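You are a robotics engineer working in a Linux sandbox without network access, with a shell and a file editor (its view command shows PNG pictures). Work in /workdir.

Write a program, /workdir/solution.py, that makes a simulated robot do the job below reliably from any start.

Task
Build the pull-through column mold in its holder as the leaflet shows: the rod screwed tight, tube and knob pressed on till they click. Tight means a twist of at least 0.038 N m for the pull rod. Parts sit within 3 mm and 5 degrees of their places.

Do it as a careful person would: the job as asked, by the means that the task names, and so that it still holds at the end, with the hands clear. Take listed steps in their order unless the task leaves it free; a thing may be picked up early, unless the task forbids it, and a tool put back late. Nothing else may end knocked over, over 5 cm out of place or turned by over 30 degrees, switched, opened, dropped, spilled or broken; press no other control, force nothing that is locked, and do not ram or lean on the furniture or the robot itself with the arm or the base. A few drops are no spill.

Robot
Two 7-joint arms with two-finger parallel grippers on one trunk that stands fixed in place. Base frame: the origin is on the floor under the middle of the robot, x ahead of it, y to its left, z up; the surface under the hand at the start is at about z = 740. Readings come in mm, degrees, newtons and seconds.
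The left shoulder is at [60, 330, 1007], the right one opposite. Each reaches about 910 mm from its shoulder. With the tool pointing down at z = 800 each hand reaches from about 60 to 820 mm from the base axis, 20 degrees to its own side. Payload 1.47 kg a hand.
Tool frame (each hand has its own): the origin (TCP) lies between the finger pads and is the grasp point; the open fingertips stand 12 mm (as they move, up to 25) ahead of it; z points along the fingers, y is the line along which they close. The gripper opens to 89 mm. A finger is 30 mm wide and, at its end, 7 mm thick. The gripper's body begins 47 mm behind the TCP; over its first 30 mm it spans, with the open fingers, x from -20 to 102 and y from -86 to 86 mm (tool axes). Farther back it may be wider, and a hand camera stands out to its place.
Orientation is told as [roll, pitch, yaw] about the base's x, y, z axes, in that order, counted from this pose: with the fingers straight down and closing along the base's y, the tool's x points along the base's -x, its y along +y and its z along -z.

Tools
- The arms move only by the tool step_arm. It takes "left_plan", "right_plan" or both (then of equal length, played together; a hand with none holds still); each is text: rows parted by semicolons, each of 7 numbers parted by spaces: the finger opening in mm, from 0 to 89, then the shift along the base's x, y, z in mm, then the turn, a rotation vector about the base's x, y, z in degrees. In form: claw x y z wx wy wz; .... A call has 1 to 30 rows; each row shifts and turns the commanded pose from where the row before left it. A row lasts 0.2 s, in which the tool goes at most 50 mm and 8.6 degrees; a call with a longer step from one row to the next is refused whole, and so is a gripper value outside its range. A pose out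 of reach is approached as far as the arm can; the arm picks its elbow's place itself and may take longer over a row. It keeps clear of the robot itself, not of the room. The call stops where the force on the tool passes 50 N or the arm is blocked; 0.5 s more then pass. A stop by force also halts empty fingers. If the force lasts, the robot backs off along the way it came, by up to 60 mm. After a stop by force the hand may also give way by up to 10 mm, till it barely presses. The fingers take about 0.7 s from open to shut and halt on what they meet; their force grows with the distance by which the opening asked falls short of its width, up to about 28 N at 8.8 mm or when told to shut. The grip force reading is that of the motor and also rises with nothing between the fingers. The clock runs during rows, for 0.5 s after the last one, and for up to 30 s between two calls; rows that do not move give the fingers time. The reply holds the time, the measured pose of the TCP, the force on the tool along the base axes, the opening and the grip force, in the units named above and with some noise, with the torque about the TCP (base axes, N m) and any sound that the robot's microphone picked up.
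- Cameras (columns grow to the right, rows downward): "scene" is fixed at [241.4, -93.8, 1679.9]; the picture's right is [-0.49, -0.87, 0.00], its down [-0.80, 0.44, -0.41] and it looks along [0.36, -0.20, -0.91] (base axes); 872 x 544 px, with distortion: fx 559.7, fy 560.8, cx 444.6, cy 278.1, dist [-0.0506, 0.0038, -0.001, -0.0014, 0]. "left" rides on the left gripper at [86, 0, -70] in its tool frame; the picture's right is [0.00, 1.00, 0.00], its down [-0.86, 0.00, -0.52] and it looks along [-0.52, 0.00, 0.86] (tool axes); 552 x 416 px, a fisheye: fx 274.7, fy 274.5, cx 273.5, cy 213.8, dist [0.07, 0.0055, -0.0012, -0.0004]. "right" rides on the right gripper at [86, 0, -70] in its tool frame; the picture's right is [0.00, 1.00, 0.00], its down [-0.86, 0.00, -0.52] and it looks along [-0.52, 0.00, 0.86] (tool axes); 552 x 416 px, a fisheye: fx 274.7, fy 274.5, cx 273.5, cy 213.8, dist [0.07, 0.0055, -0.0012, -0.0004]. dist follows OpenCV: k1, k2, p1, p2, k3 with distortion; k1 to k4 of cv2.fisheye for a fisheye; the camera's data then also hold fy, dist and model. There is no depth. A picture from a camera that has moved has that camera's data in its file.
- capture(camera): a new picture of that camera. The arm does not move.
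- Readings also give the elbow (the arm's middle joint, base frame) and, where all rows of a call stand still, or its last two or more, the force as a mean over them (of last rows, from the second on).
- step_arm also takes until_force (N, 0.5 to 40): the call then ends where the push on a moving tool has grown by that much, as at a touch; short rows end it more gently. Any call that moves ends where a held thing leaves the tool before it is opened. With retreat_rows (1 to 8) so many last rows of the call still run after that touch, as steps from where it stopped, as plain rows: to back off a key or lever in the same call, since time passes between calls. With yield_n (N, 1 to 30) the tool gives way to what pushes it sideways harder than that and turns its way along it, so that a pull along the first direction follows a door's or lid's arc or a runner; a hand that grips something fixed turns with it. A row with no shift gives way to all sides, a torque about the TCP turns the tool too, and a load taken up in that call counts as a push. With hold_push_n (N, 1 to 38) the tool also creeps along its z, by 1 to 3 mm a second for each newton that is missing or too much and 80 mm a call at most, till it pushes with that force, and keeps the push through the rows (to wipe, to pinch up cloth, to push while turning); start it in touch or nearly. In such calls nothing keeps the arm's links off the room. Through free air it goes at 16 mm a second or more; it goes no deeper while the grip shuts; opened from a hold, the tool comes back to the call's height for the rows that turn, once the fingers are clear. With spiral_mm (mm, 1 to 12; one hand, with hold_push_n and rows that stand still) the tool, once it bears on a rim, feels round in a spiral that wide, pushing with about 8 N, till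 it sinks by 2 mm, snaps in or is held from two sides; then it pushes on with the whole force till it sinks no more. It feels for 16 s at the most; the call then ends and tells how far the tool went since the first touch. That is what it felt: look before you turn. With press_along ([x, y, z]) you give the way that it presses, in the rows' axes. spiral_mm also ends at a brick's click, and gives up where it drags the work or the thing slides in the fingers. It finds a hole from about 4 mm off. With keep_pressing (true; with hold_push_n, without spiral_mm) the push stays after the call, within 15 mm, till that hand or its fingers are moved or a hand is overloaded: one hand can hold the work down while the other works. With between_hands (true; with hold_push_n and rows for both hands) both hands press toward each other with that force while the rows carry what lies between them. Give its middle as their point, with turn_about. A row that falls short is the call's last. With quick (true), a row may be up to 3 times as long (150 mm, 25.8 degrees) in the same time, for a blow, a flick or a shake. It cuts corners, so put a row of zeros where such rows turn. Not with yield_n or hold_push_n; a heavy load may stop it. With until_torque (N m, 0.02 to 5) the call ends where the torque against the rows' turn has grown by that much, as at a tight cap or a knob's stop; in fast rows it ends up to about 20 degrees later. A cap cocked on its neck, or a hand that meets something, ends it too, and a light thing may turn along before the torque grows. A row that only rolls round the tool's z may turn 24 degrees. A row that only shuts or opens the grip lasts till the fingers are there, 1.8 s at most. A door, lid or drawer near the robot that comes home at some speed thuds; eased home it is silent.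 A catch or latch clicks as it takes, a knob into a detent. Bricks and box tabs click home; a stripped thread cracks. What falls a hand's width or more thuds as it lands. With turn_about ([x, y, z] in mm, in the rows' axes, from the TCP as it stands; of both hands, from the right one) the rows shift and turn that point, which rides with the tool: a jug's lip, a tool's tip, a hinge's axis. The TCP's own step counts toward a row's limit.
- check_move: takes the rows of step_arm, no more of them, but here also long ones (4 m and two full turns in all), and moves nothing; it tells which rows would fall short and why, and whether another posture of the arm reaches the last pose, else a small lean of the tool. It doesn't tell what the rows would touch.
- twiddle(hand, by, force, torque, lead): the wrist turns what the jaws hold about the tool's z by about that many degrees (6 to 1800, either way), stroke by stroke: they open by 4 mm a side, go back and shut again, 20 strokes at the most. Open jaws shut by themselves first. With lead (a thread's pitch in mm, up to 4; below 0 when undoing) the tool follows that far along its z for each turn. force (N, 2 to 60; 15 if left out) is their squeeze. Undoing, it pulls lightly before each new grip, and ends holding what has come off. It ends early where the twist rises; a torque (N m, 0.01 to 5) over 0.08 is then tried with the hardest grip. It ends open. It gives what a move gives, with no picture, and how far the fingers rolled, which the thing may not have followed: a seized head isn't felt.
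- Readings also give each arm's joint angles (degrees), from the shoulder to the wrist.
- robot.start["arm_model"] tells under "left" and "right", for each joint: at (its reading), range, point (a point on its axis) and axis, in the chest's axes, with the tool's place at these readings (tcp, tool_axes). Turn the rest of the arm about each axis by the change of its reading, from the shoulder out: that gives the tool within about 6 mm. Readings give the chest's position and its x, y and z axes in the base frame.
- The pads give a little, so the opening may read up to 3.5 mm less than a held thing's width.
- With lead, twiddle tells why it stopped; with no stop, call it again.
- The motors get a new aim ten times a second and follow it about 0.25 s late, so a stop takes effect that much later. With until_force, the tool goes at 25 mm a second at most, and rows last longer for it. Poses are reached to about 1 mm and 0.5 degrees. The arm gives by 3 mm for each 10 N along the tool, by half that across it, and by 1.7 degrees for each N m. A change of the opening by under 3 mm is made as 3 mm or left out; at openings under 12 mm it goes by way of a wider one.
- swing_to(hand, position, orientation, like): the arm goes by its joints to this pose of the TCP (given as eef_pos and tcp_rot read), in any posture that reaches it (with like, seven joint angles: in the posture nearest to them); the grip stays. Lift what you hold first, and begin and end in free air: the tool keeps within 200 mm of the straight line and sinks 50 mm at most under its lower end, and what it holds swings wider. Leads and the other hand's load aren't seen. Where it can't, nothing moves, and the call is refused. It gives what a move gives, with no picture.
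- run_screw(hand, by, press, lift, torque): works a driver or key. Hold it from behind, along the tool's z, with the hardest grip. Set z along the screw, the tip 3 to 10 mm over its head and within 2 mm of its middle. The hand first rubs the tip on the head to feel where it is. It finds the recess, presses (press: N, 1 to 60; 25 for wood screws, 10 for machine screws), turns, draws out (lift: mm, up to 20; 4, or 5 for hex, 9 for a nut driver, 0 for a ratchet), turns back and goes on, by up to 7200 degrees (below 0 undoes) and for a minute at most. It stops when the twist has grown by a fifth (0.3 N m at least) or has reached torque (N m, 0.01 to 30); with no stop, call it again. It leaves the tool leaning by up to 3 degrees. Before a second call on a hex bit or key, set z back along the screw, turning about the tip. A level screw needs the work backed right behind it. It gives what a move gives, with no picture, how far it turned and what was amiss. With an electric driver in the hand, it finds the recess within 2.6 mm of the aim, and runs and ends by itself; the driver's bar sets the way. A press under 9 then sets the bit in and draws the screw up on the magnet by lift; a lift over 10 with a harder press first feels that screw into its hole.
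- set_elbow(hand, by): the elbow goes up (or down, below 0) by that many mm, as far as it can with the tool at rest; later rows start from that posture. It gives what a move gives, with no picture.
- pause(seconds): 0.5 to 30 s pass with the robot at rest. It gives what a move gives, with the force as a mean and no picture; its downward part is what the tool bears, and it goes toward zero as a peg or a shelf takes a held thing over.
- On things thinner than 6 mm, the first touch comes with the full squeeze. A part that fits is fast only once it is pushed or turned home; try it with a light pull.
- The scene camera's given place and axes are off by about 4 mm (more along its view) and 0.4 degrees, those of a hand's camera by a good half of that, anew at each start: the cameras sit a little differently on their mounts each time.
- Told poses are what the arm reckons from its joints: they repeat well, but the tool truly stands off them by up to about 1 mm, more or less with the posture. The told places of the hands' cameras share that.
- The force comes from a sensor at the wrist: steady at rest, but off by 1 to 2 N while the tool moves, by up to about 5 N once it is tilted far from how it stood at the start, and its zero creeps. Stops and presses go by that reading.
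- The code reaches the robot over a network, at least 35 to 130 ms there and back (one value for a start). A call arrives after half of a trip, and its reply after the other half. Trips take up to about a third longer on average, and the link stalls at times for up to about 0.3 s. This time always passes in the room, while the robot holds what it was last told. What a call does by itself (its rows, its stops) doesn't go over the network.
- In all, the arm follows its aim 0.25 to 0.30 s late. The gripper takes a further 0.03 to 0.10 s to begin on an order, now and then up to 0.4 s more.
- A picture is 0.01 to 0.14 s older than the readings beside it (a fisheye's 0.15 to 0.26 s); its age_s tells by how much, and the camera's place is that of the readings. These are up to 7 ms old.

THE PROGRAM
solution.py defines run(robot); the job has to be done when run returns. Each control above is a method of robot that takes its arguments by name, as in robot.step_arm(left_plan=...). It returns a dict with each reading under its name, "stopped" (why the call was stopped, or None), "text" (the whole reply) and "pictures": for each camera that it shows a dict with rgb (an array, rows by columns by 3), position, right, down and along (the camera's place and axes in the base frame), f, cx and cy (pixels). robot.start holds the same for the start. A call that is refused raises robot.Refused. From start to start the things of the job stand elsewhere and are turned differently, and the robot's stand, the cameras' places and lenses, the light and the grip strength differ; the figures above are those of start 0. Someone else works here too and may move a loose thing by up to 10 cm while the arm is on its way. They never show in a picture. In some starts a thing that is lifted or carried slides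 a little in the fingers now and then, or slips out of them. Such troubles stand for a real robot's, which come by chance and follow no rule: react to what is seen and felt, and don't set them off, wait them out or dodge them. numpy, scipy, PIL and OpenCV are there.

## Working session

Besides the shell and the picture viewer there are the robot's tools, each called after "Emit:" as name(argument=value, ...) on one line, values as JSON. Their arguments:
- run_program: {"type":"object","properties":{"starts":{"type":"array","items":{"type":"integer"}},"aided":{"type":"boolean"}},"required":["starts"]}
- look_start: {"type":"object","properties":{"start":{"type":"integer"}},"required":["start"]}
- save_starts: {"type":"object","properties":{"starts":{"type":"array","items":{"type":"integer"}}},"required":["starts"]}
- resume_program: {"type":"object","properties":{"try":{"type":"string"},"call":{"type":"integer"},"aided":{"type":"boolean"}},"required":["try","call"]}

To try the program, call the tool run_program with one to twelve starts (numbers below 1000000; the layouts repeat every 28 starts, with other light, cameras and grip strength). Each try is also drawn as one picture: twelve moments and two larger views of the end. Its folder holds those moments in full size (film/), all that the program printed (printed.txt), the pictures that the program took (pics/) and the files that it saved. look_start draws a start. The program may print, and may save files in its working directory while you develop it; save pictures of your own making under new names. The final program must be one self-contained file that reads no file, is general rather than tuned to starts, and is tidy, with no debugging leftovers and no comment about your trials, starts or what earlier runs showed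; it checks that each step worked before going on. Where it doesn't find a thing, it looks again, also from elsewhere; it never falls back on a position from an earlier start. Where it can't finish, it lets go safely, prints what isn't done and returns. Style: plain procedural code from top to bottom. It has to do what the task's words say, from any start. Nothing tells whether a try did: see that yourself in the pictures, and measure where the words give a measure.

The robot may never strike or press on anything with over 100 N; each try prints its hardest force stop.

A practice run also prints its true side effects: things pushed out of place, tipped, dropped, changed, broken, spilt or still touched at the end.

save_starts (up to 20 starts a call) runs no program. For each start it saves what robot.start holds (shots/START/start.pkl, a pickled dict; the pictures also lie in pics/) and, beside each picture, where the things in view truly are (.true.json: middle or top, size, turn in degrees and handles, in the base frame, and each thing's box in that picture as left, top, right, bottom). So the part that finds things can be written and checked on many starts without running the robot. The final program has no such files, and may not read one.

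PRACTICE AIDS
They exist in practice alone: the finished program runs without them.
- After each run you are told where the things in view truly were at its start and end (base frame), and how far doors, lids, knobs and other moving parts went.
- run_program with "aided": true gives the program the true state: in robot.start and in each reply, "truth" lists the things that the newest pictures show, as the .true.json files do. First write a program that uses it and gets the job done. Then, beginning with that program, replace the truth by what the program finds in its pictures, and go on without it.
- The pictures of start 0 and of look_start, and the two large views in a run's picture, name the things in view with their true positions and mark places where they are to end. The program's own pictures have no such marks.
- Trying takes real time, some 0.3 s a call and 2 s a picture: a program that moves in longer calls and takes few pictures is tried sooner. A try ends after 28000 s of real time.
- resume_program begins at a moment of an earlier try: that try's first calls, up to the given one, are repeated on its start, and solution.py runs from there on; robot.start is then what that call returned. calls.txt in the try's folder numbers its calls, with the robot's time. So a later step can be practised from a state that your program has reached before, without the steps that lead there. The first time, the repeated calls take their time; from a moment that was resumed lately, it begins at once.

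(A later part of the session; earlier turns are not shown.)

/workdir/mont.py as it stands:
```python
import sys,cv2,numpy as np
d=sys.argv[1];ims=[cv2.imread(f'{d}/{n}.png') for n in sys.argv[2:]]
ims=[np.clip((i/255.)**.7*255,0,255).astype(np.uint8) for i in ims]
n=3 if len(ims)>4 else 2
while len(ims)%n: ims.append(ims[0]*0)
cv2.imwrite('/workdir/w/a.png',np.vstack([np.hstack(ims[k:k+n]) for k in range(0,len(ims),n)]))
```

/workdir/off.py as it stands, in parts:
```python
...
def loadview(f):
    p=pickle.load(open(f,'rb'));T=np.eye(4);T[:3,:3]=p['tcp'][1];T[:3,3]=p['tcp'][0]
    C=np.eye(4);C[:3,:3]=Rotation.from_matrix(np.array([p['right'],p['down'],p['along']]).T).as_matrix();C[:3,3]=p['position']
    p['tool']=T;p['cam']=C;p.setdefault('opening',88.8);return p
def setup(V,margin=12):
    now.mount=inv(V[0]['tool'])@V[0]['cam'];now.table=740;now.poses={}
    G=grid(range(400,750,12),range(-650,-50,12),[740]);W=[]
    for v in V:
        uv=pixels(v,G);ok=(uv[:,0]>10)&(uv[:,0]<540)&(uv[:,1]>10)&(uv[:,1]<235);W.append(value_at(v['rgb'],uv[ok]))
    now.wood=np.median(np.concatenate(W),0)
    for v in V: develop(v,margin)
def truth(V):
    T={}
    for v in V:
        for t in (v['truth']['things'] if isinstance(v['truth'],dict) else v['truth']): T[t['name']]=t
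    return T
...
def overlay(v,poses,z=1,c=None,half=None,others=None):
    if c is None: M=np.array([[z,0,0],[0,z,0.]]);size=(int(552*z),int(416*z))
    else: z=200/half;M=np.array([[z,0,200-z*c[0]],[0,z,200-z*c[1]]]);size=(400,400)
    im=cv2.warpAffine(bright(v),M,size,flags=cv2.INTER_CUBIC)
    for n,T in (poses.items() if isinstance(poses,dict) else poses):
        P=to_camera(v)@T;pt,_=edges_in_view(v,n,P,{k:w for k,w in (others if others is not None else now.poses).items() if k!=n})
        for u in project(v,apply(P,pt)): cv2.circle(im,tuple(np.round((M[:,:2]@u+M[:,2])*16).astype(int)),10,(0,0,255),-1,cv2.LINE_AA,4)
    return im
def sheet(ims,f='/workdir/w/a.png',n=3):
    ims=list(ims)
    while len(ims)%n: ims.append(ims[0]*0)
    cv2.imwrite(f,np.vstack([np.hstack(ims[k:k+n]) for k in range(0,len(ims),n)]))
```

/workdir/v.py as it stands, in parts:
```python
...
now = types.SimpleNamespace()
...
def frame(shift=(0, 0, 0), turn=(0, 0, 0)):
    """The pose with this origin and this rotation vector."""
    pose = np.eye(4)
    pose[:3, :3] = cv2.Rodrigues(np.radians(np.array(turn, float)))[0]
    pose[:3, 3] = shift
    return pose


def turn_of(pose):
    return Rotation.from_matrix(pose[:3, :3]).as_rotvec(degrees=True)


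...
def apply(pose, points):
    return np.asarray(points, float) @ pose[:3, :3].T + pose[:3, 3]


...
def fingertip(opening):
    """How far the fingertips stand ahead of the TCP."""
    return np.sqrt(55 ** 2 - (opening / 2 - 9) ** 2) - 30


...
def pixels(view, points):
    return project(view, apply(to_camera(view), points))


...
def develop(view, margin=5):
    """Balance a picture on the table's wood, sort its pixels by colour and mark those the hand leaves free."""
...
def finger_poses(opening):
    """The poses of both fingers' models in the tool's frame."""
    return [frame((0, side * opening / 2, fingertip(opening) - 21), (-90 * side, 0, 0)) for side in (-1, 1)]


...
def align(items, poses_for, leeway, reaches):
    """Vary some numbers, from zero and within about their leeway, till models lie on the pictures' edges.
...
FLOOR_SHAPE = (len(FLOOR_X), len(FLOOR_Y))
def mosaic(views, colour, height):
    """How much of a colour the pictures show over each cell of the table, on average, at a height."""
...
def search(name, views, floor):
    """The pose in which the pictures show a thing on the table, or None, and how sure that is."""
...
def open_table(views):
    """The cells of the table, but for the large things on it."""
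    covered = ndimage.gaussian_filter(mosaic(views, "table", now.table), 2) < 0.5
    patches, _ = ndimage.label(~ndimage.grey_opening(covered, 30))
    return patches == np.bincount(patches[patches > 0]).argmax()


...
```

View /workdir/w/a.png

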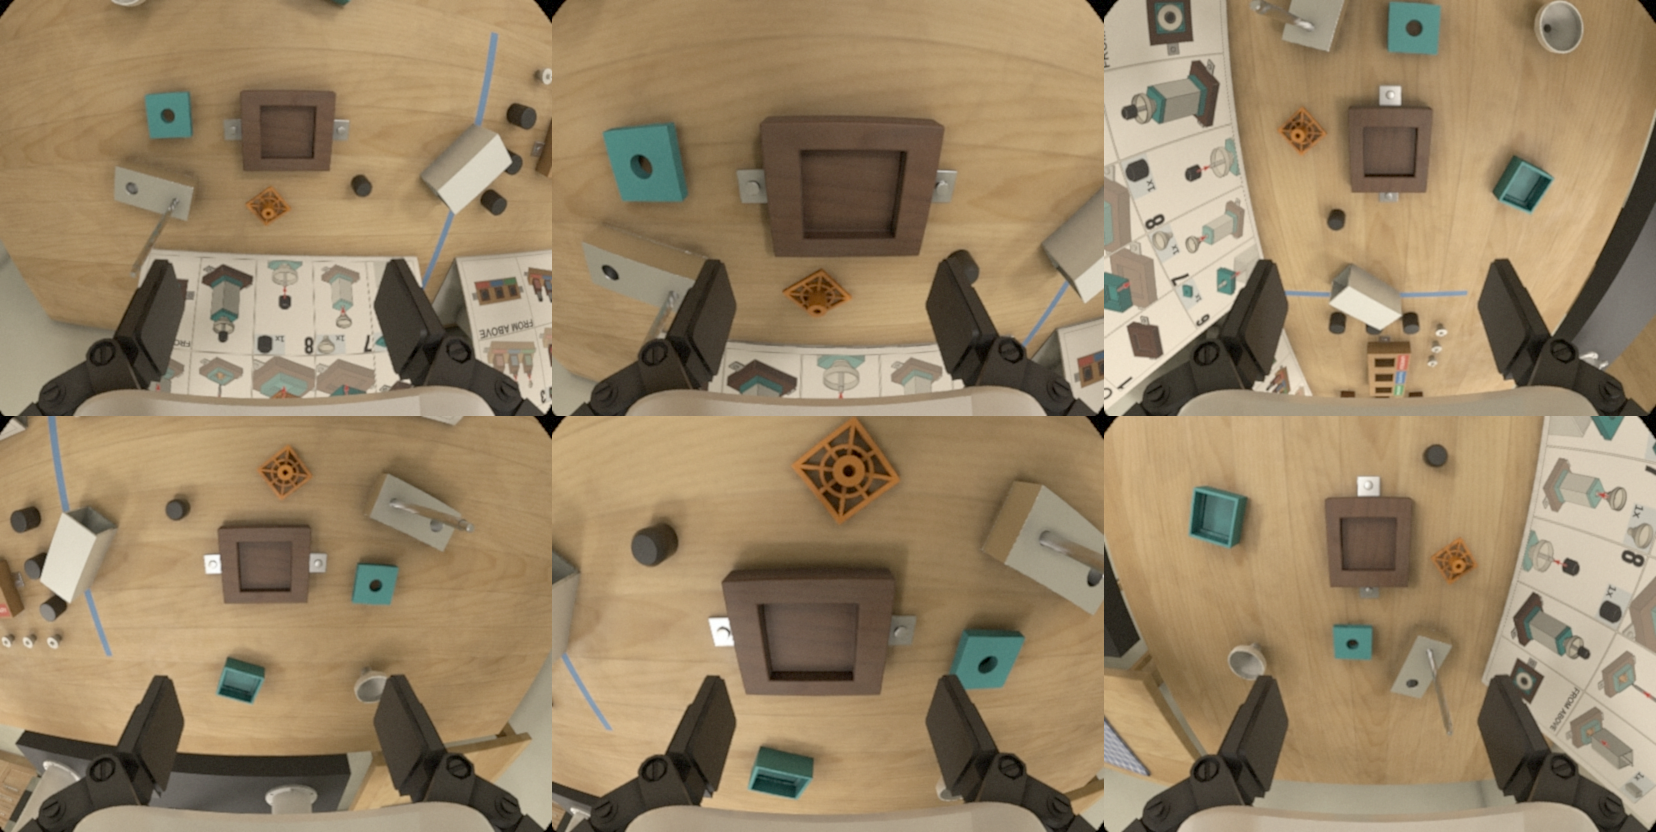

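```bash
cd /workdir; head -30 runs/005_start0/solution.py | grep -n "fing" ; grep -n "fing" runs/005_start0/solution.py; cat > h4.py <<'E'
from off import *
d='runs/005_start0/'
V=[loadview(d+f'cal{k}.pkl') for k in range(6)];setup(V)
m0=now.mount.copy();print(m0[:3,3],turn_of(m0))
for v in V: print((inv(v['tool'])@v['cam'])[:3,3], turn_of(inv(m0)@inv(v['tool'])@v['cam']))
now.poses['holder'],s=search('holder',V,np.ones(FLOOR_SHAPE));print(now.poses['holder'][:3,3],turn_of(now.poses['holder']),s)
def calibrate(views,fing,reaches=(7,5,3,2,1.5,1.5)):
    mount,holder=now.mount,now.poses['holder']
    items=[(v,'holder',{}) for v in views]+[(v,'finger',{}) for v in fing for _ in range(2)]
    def poses_for(n):
        cam=inv(mount@frame(n[:3],n[3:6]));h=frame(n[6:9])@holder@frame(turn=(0,0,n[9]))
        return [cam@inv(v['tool'])@h for v in views]+[cam@p for v in fing for p in finger_poses(v['opening'])]
    n,l=align(items,poses_for,(4,4,4,1,1,1,10,10,10,5),reaches)
    now.mount=mount@frame(n[:3],n[3:6]);now.poses['holder']=frame(n[6:9])@holder@frame(turn=(0,0,n[9]))
    print(now.mount[:3,3],turn_of(inv(m0)@now.mount),now.poses['holder'][:3,3],turn_of(now.poses['holder'])[2],(l[:,0]/(l.sum(1)+1e-9)))
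calibrate(V,[]);calibrate(V,[])
F=[]
for g in [0,12,25,40,50,60,75,89]:
    v=loadview(d+f'fing{g}.pkl');v['opening']=min(g,88.8);develop(v);F.append(v)
ims=[]
for v in F[::-1][:1]+F[4:5]+F[2:3]:
    for k,p in enumerate(finger_poses(v['opening'])):
        P=v['tool']@p
        c=pixels(v,apply(v['tool'],(0,(2*k-1)*(v['opening']/2+3),fingertip(v['opening'])-8)))
        ims.append(overlay(v,[('finger',P)],c=c,half=45,others={}))
sheet(ims,n=4)
calibrate(V,F[-1:]);calibrate(V,F[-1:]);calibrate(V,F[2:]);calibrate(V,F[2:])
E
python h4.py
```

```text
49:    # tool pose so that camera at campos looks at target, camera above the fingers
61:        shot(f'fing{g}')
[ 84.82   0.2  -71.05] [-24.43 -24.39  87.65]
[ 84.82   0.2  -71.05] [ 0. -0. -0.]
[ 85.02   0.3  -70.95] [ 0.   -0.02 -0.05]
[ 85.5  -0.3 -70.9] [ 0.02 -0.11 -0.02]
[ 86.52  -0.15 -70.65] [ 0.01 -0.07 -0.02]
[ 86.22  -0.45 -70.85] [ 0.04 -0.04 -0.01]
[ 86.1    0.73 -71.  ] [ 0.03 -0.04  0.02]
[ 638.76 -278.84  739.73] [ 0.15 -0.32  0.32] 1.0111873441343198
[ 85.63  -2.37 -70.3 ] [-0.3   0.12 -0.3 ] [ 638.55 -279.62  739.77] 0.5598199485697263 [0.69 0.77 0.79 0.82 0.75 0.83]
[ 85.6   -3.08 -69.69] [-0.3   0.37 -0.7 ] [ 638.45 -279.71  739.16] 1.0336436888407687 [0.69 0.79 0.79 0.82 0.75 0.84]
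[ 86.21  -2.5  -70.25] [-0.41  0.08  0.09] [ 638.53 -279.43  739.51] 0.16335370181546047 [0.56 0.78 0.79 0.83 0.75 0.86 0.83 0.8 ]
[ 86.21  -2.3  -70.22] [-0.41  0.01  0.16] [ 638.55 -279.42  739.48] 0.07456006778826464 [0.57 0.78 0.79 0.83 0.76 0.87 0.85 0.82]
[ 86.41  -2.59 -70.27] [-0.44  0.09  0.06] [ 638.54 -279.39  739.39] 0.189430826196366 [0.59 0.75 0.78 0.83 0.77 0.87 0.91 0.84 0.93 0.89 0.89 0.88 0.89 0.89 0.89 0.85 0.87 0.82]
[ 86.41  -2.59 -70.27] [-0.44  0.09  0.06] [ 638.54 -279.39  739.39] 0.18915731500076047 [0.59 0.77 0.78 0.83 0.77 0.87 0.91 0.84 0.89 0.89 0.89 0.88 0.89 0.89 0.87 0.85 0.85 0.82]
```

View /workdir/w/a.png

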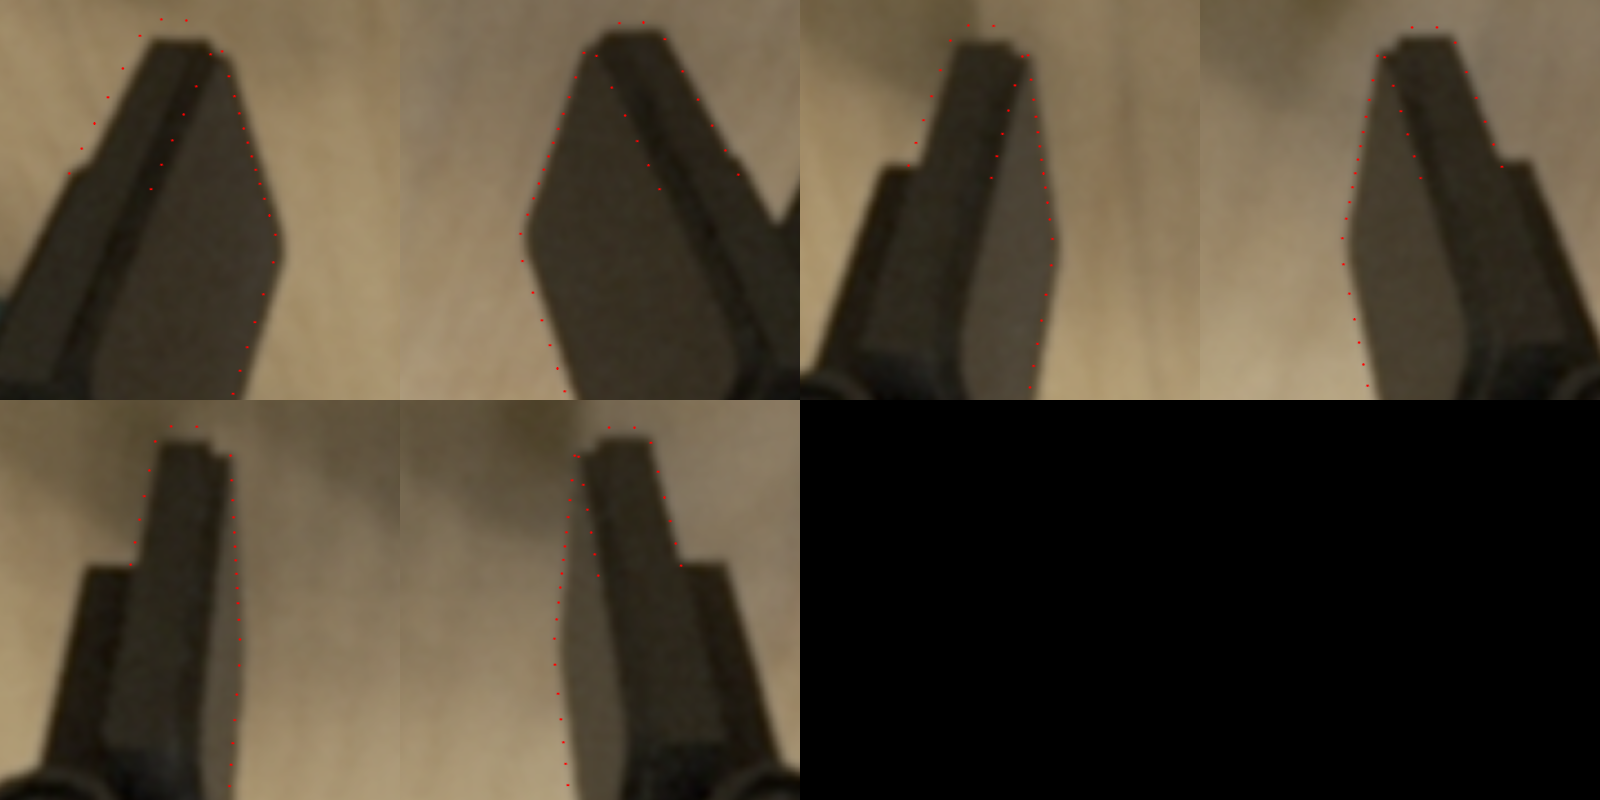

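```bash
cd /workdir; df -h . | tail -1; cat > h5.py <<'E'
from off import *
ims=[]
for d in sorted(glob.glob('runs/017*'))[:8]:
    V=[loadview(f'{d}/s{k}.pkl') for k in range(6)];setup(V);T=truth(V)
    for v in V:
        for k in range(3): v[k]=v['image'][:,:,k]
    im=np.dstack([mosaic(V,k,740) for k in (2,1,0)]);im=np.clip(im*1.5,0,255).astype(np.uint8)
    fl=open_table(V);im[fl&~ndimage.binary_erosion(fl)]=(0,255,0)
    im[(300-160)//4]=(0,0,255)
    ims.append(cv2.resize(im[::-1,::-1],None,fx=1.3,fy=1.3))
    print(d[8:],[(n,t['centre'],t.get('size'),t.get('tilt'),t.get('foot_top_z')) for n,t in T.items() if 'leaf' in n or 'sheet' in n or 'card' in n])
print(list(T))
sheet(ims,n=4)
E
python h5.py
```

```text
/dev/vda        252G  2.0G   80G   3% /
_start1 [('column mold leaflet', [822.0, -396.0, 873.0], [420.0, 193.0, 265.0], 0, [740.0, 1005.0])]
_start10 [('scent bottle leaflet', [882.0, 120.0, 873.0], [420.0, 193.0, 265.0], 0, [740.0, 1005.0]), ('column mold leaflet', [883.0, -361.0, 873.0], [420.0, 193.0, 265.0], 0, [740.0, 1005.0])]
_start12 [('column mold leaflet', [980.0, -302.0, 873.0], [420.0, 193.0, 265.0], 0, [740.0, 1005.0])]
_start17 [('column mold leaflet', [959.0, -254.0, 873.0], [420.0, 193.0, 265.0], 0, [740.0, 1005.0])]
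_start18 [('column mold leaflet', [882.0, -280.0, 873.0], [420.0, 193.0, 265.0], 0, [740.0, 1005.0])]
_start2 [('column mold leaflet', [927.0, -285.0, 873.0], [420.0, 193.0, 265.0], 0, [740.0, 1005.0])]
_start20 [('column mold leaflet', [882.0, -280.0, 873.0], [420.0, 193.0, 265.0], 0, [740.0, 1005.0])]
_start21 [('column mold leaflet', [875.0, -306.0, 873.0], [420.0, 193.0, 265.0], 0, [740.0, 1005.0])]
['foot cup', 'pattern screen', 'guide lid', 'pouring cone', 'pull rod', 'square tube', 'pull knob', 'rosemary scent bottle', 'parts block', 'spearmint scent bottle', 'dripper', 'notched rail', 'eucalyptus scent bottle', 'bottle cap', 'column mold leaflet']
```

View /workdir/w/a.png

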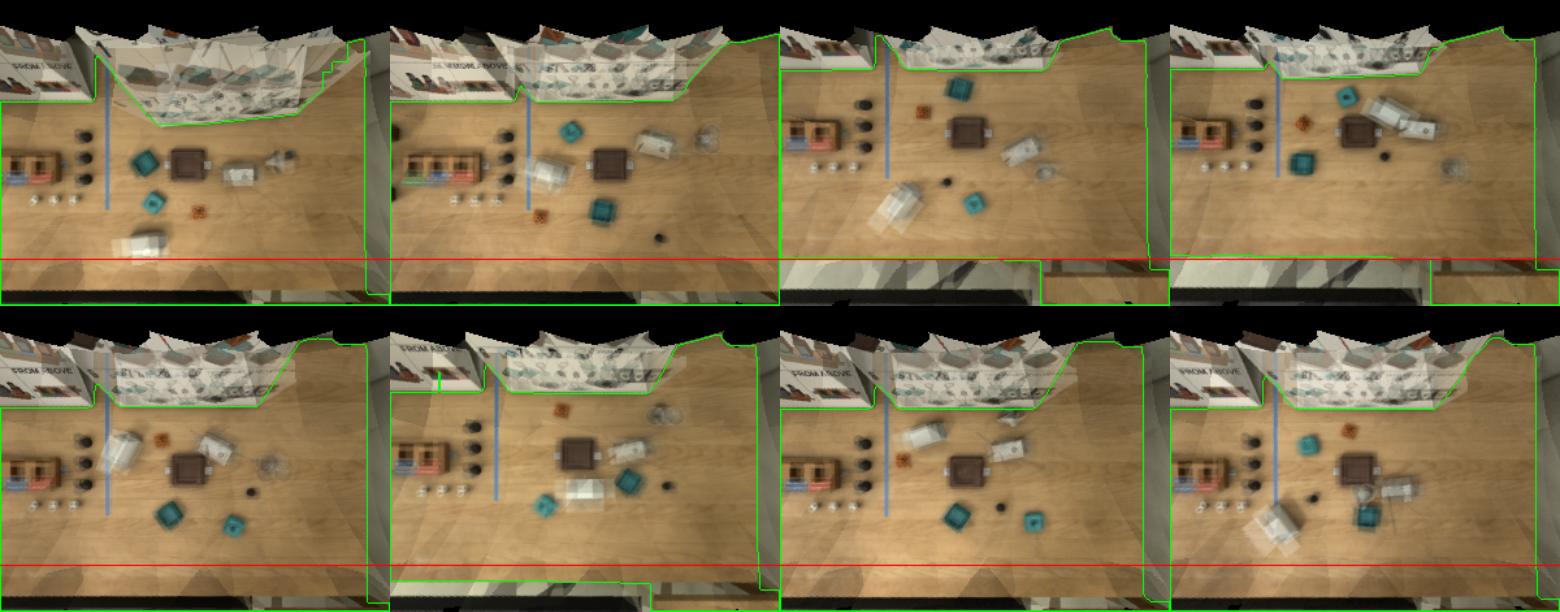

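```bash
cd /workdir; python mont.py runs 011_start0/tube_over 011_start0/tube_low 013_start0/lid_over 013_start0/cone_over 013_start0/cone_touch 014_start0/knob_over 2>&1 | tail -1; ls runs/014_start0 runs/008_start0 | grep png | tr '\n' ' '; grep -h -i "twist\|heard\|left the\|leaves" runs/*/printed.txt | cut -c1-420 | sort | uniq | tail -6; ls runs/014_start0/pics | head -4; head -5 runs/014_start0/calls.txt | cut -c1-200
```

```text
cup_hand.png cup_in.png film.png rod_hand.png rod_in.png rod_over.png rod_tw.png screen_hand.png screen_in.png a.png cone_in.png cone_touch.png film.png knob_hand.png knob_over.png knob_over2.png knob_pre.png knob_touch.png ['stopped', 'text', 'time_s', 'chest position', 'chest axes', 'heard', 'truth', 'pictures'] [-0.16, 0.26, -0.18]
[0.01, -0.05, 0.0] the twist at the wrist rose to the torque asked for {'stopped': 'the twist at the wrist rose to the torque asked for', 'time_s': 217.2, 'fingers rolled': 184.0, 'strokes': 4}
push22 256.7 [638.5, -286.3, 834.5] [0.3, -45.4, 89.9] F [-8.8, 0.7, 21.3] o 50.0 28.0 J [-8, 37, -3, 93, 50, 70, 51]  heard: snap
push30 363.0 [644.3, -278.5, 935.1] [0.0, 1.7, -179.4] F [-4.0, -0.3, 29.2] o 23.3 26.9 J [3, 22, 1, 92, 0, 62, 4]  heard: snap
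stopped: the twist at the wrist rose to the torque asked for
tw 217.2 [638.0, -281.2, 920.4] [-0.2, -0.5, 173.2] F [-0.3, -0.1, 0.0] o 14.1 0.1 J [4, 23, 0, 93, 0, 63, 11] the twist at the wrist rose to the torque asked for fingers rolled: 184.0 strokes: 4
173_right.json
173_right.png
176_right.json
176_right.png
1 1.6 s step_arm
2 5.1 s swing_to
3 5.9 s step_arm
4 6.6 s step_arm
5 7.4 s step_arm
```

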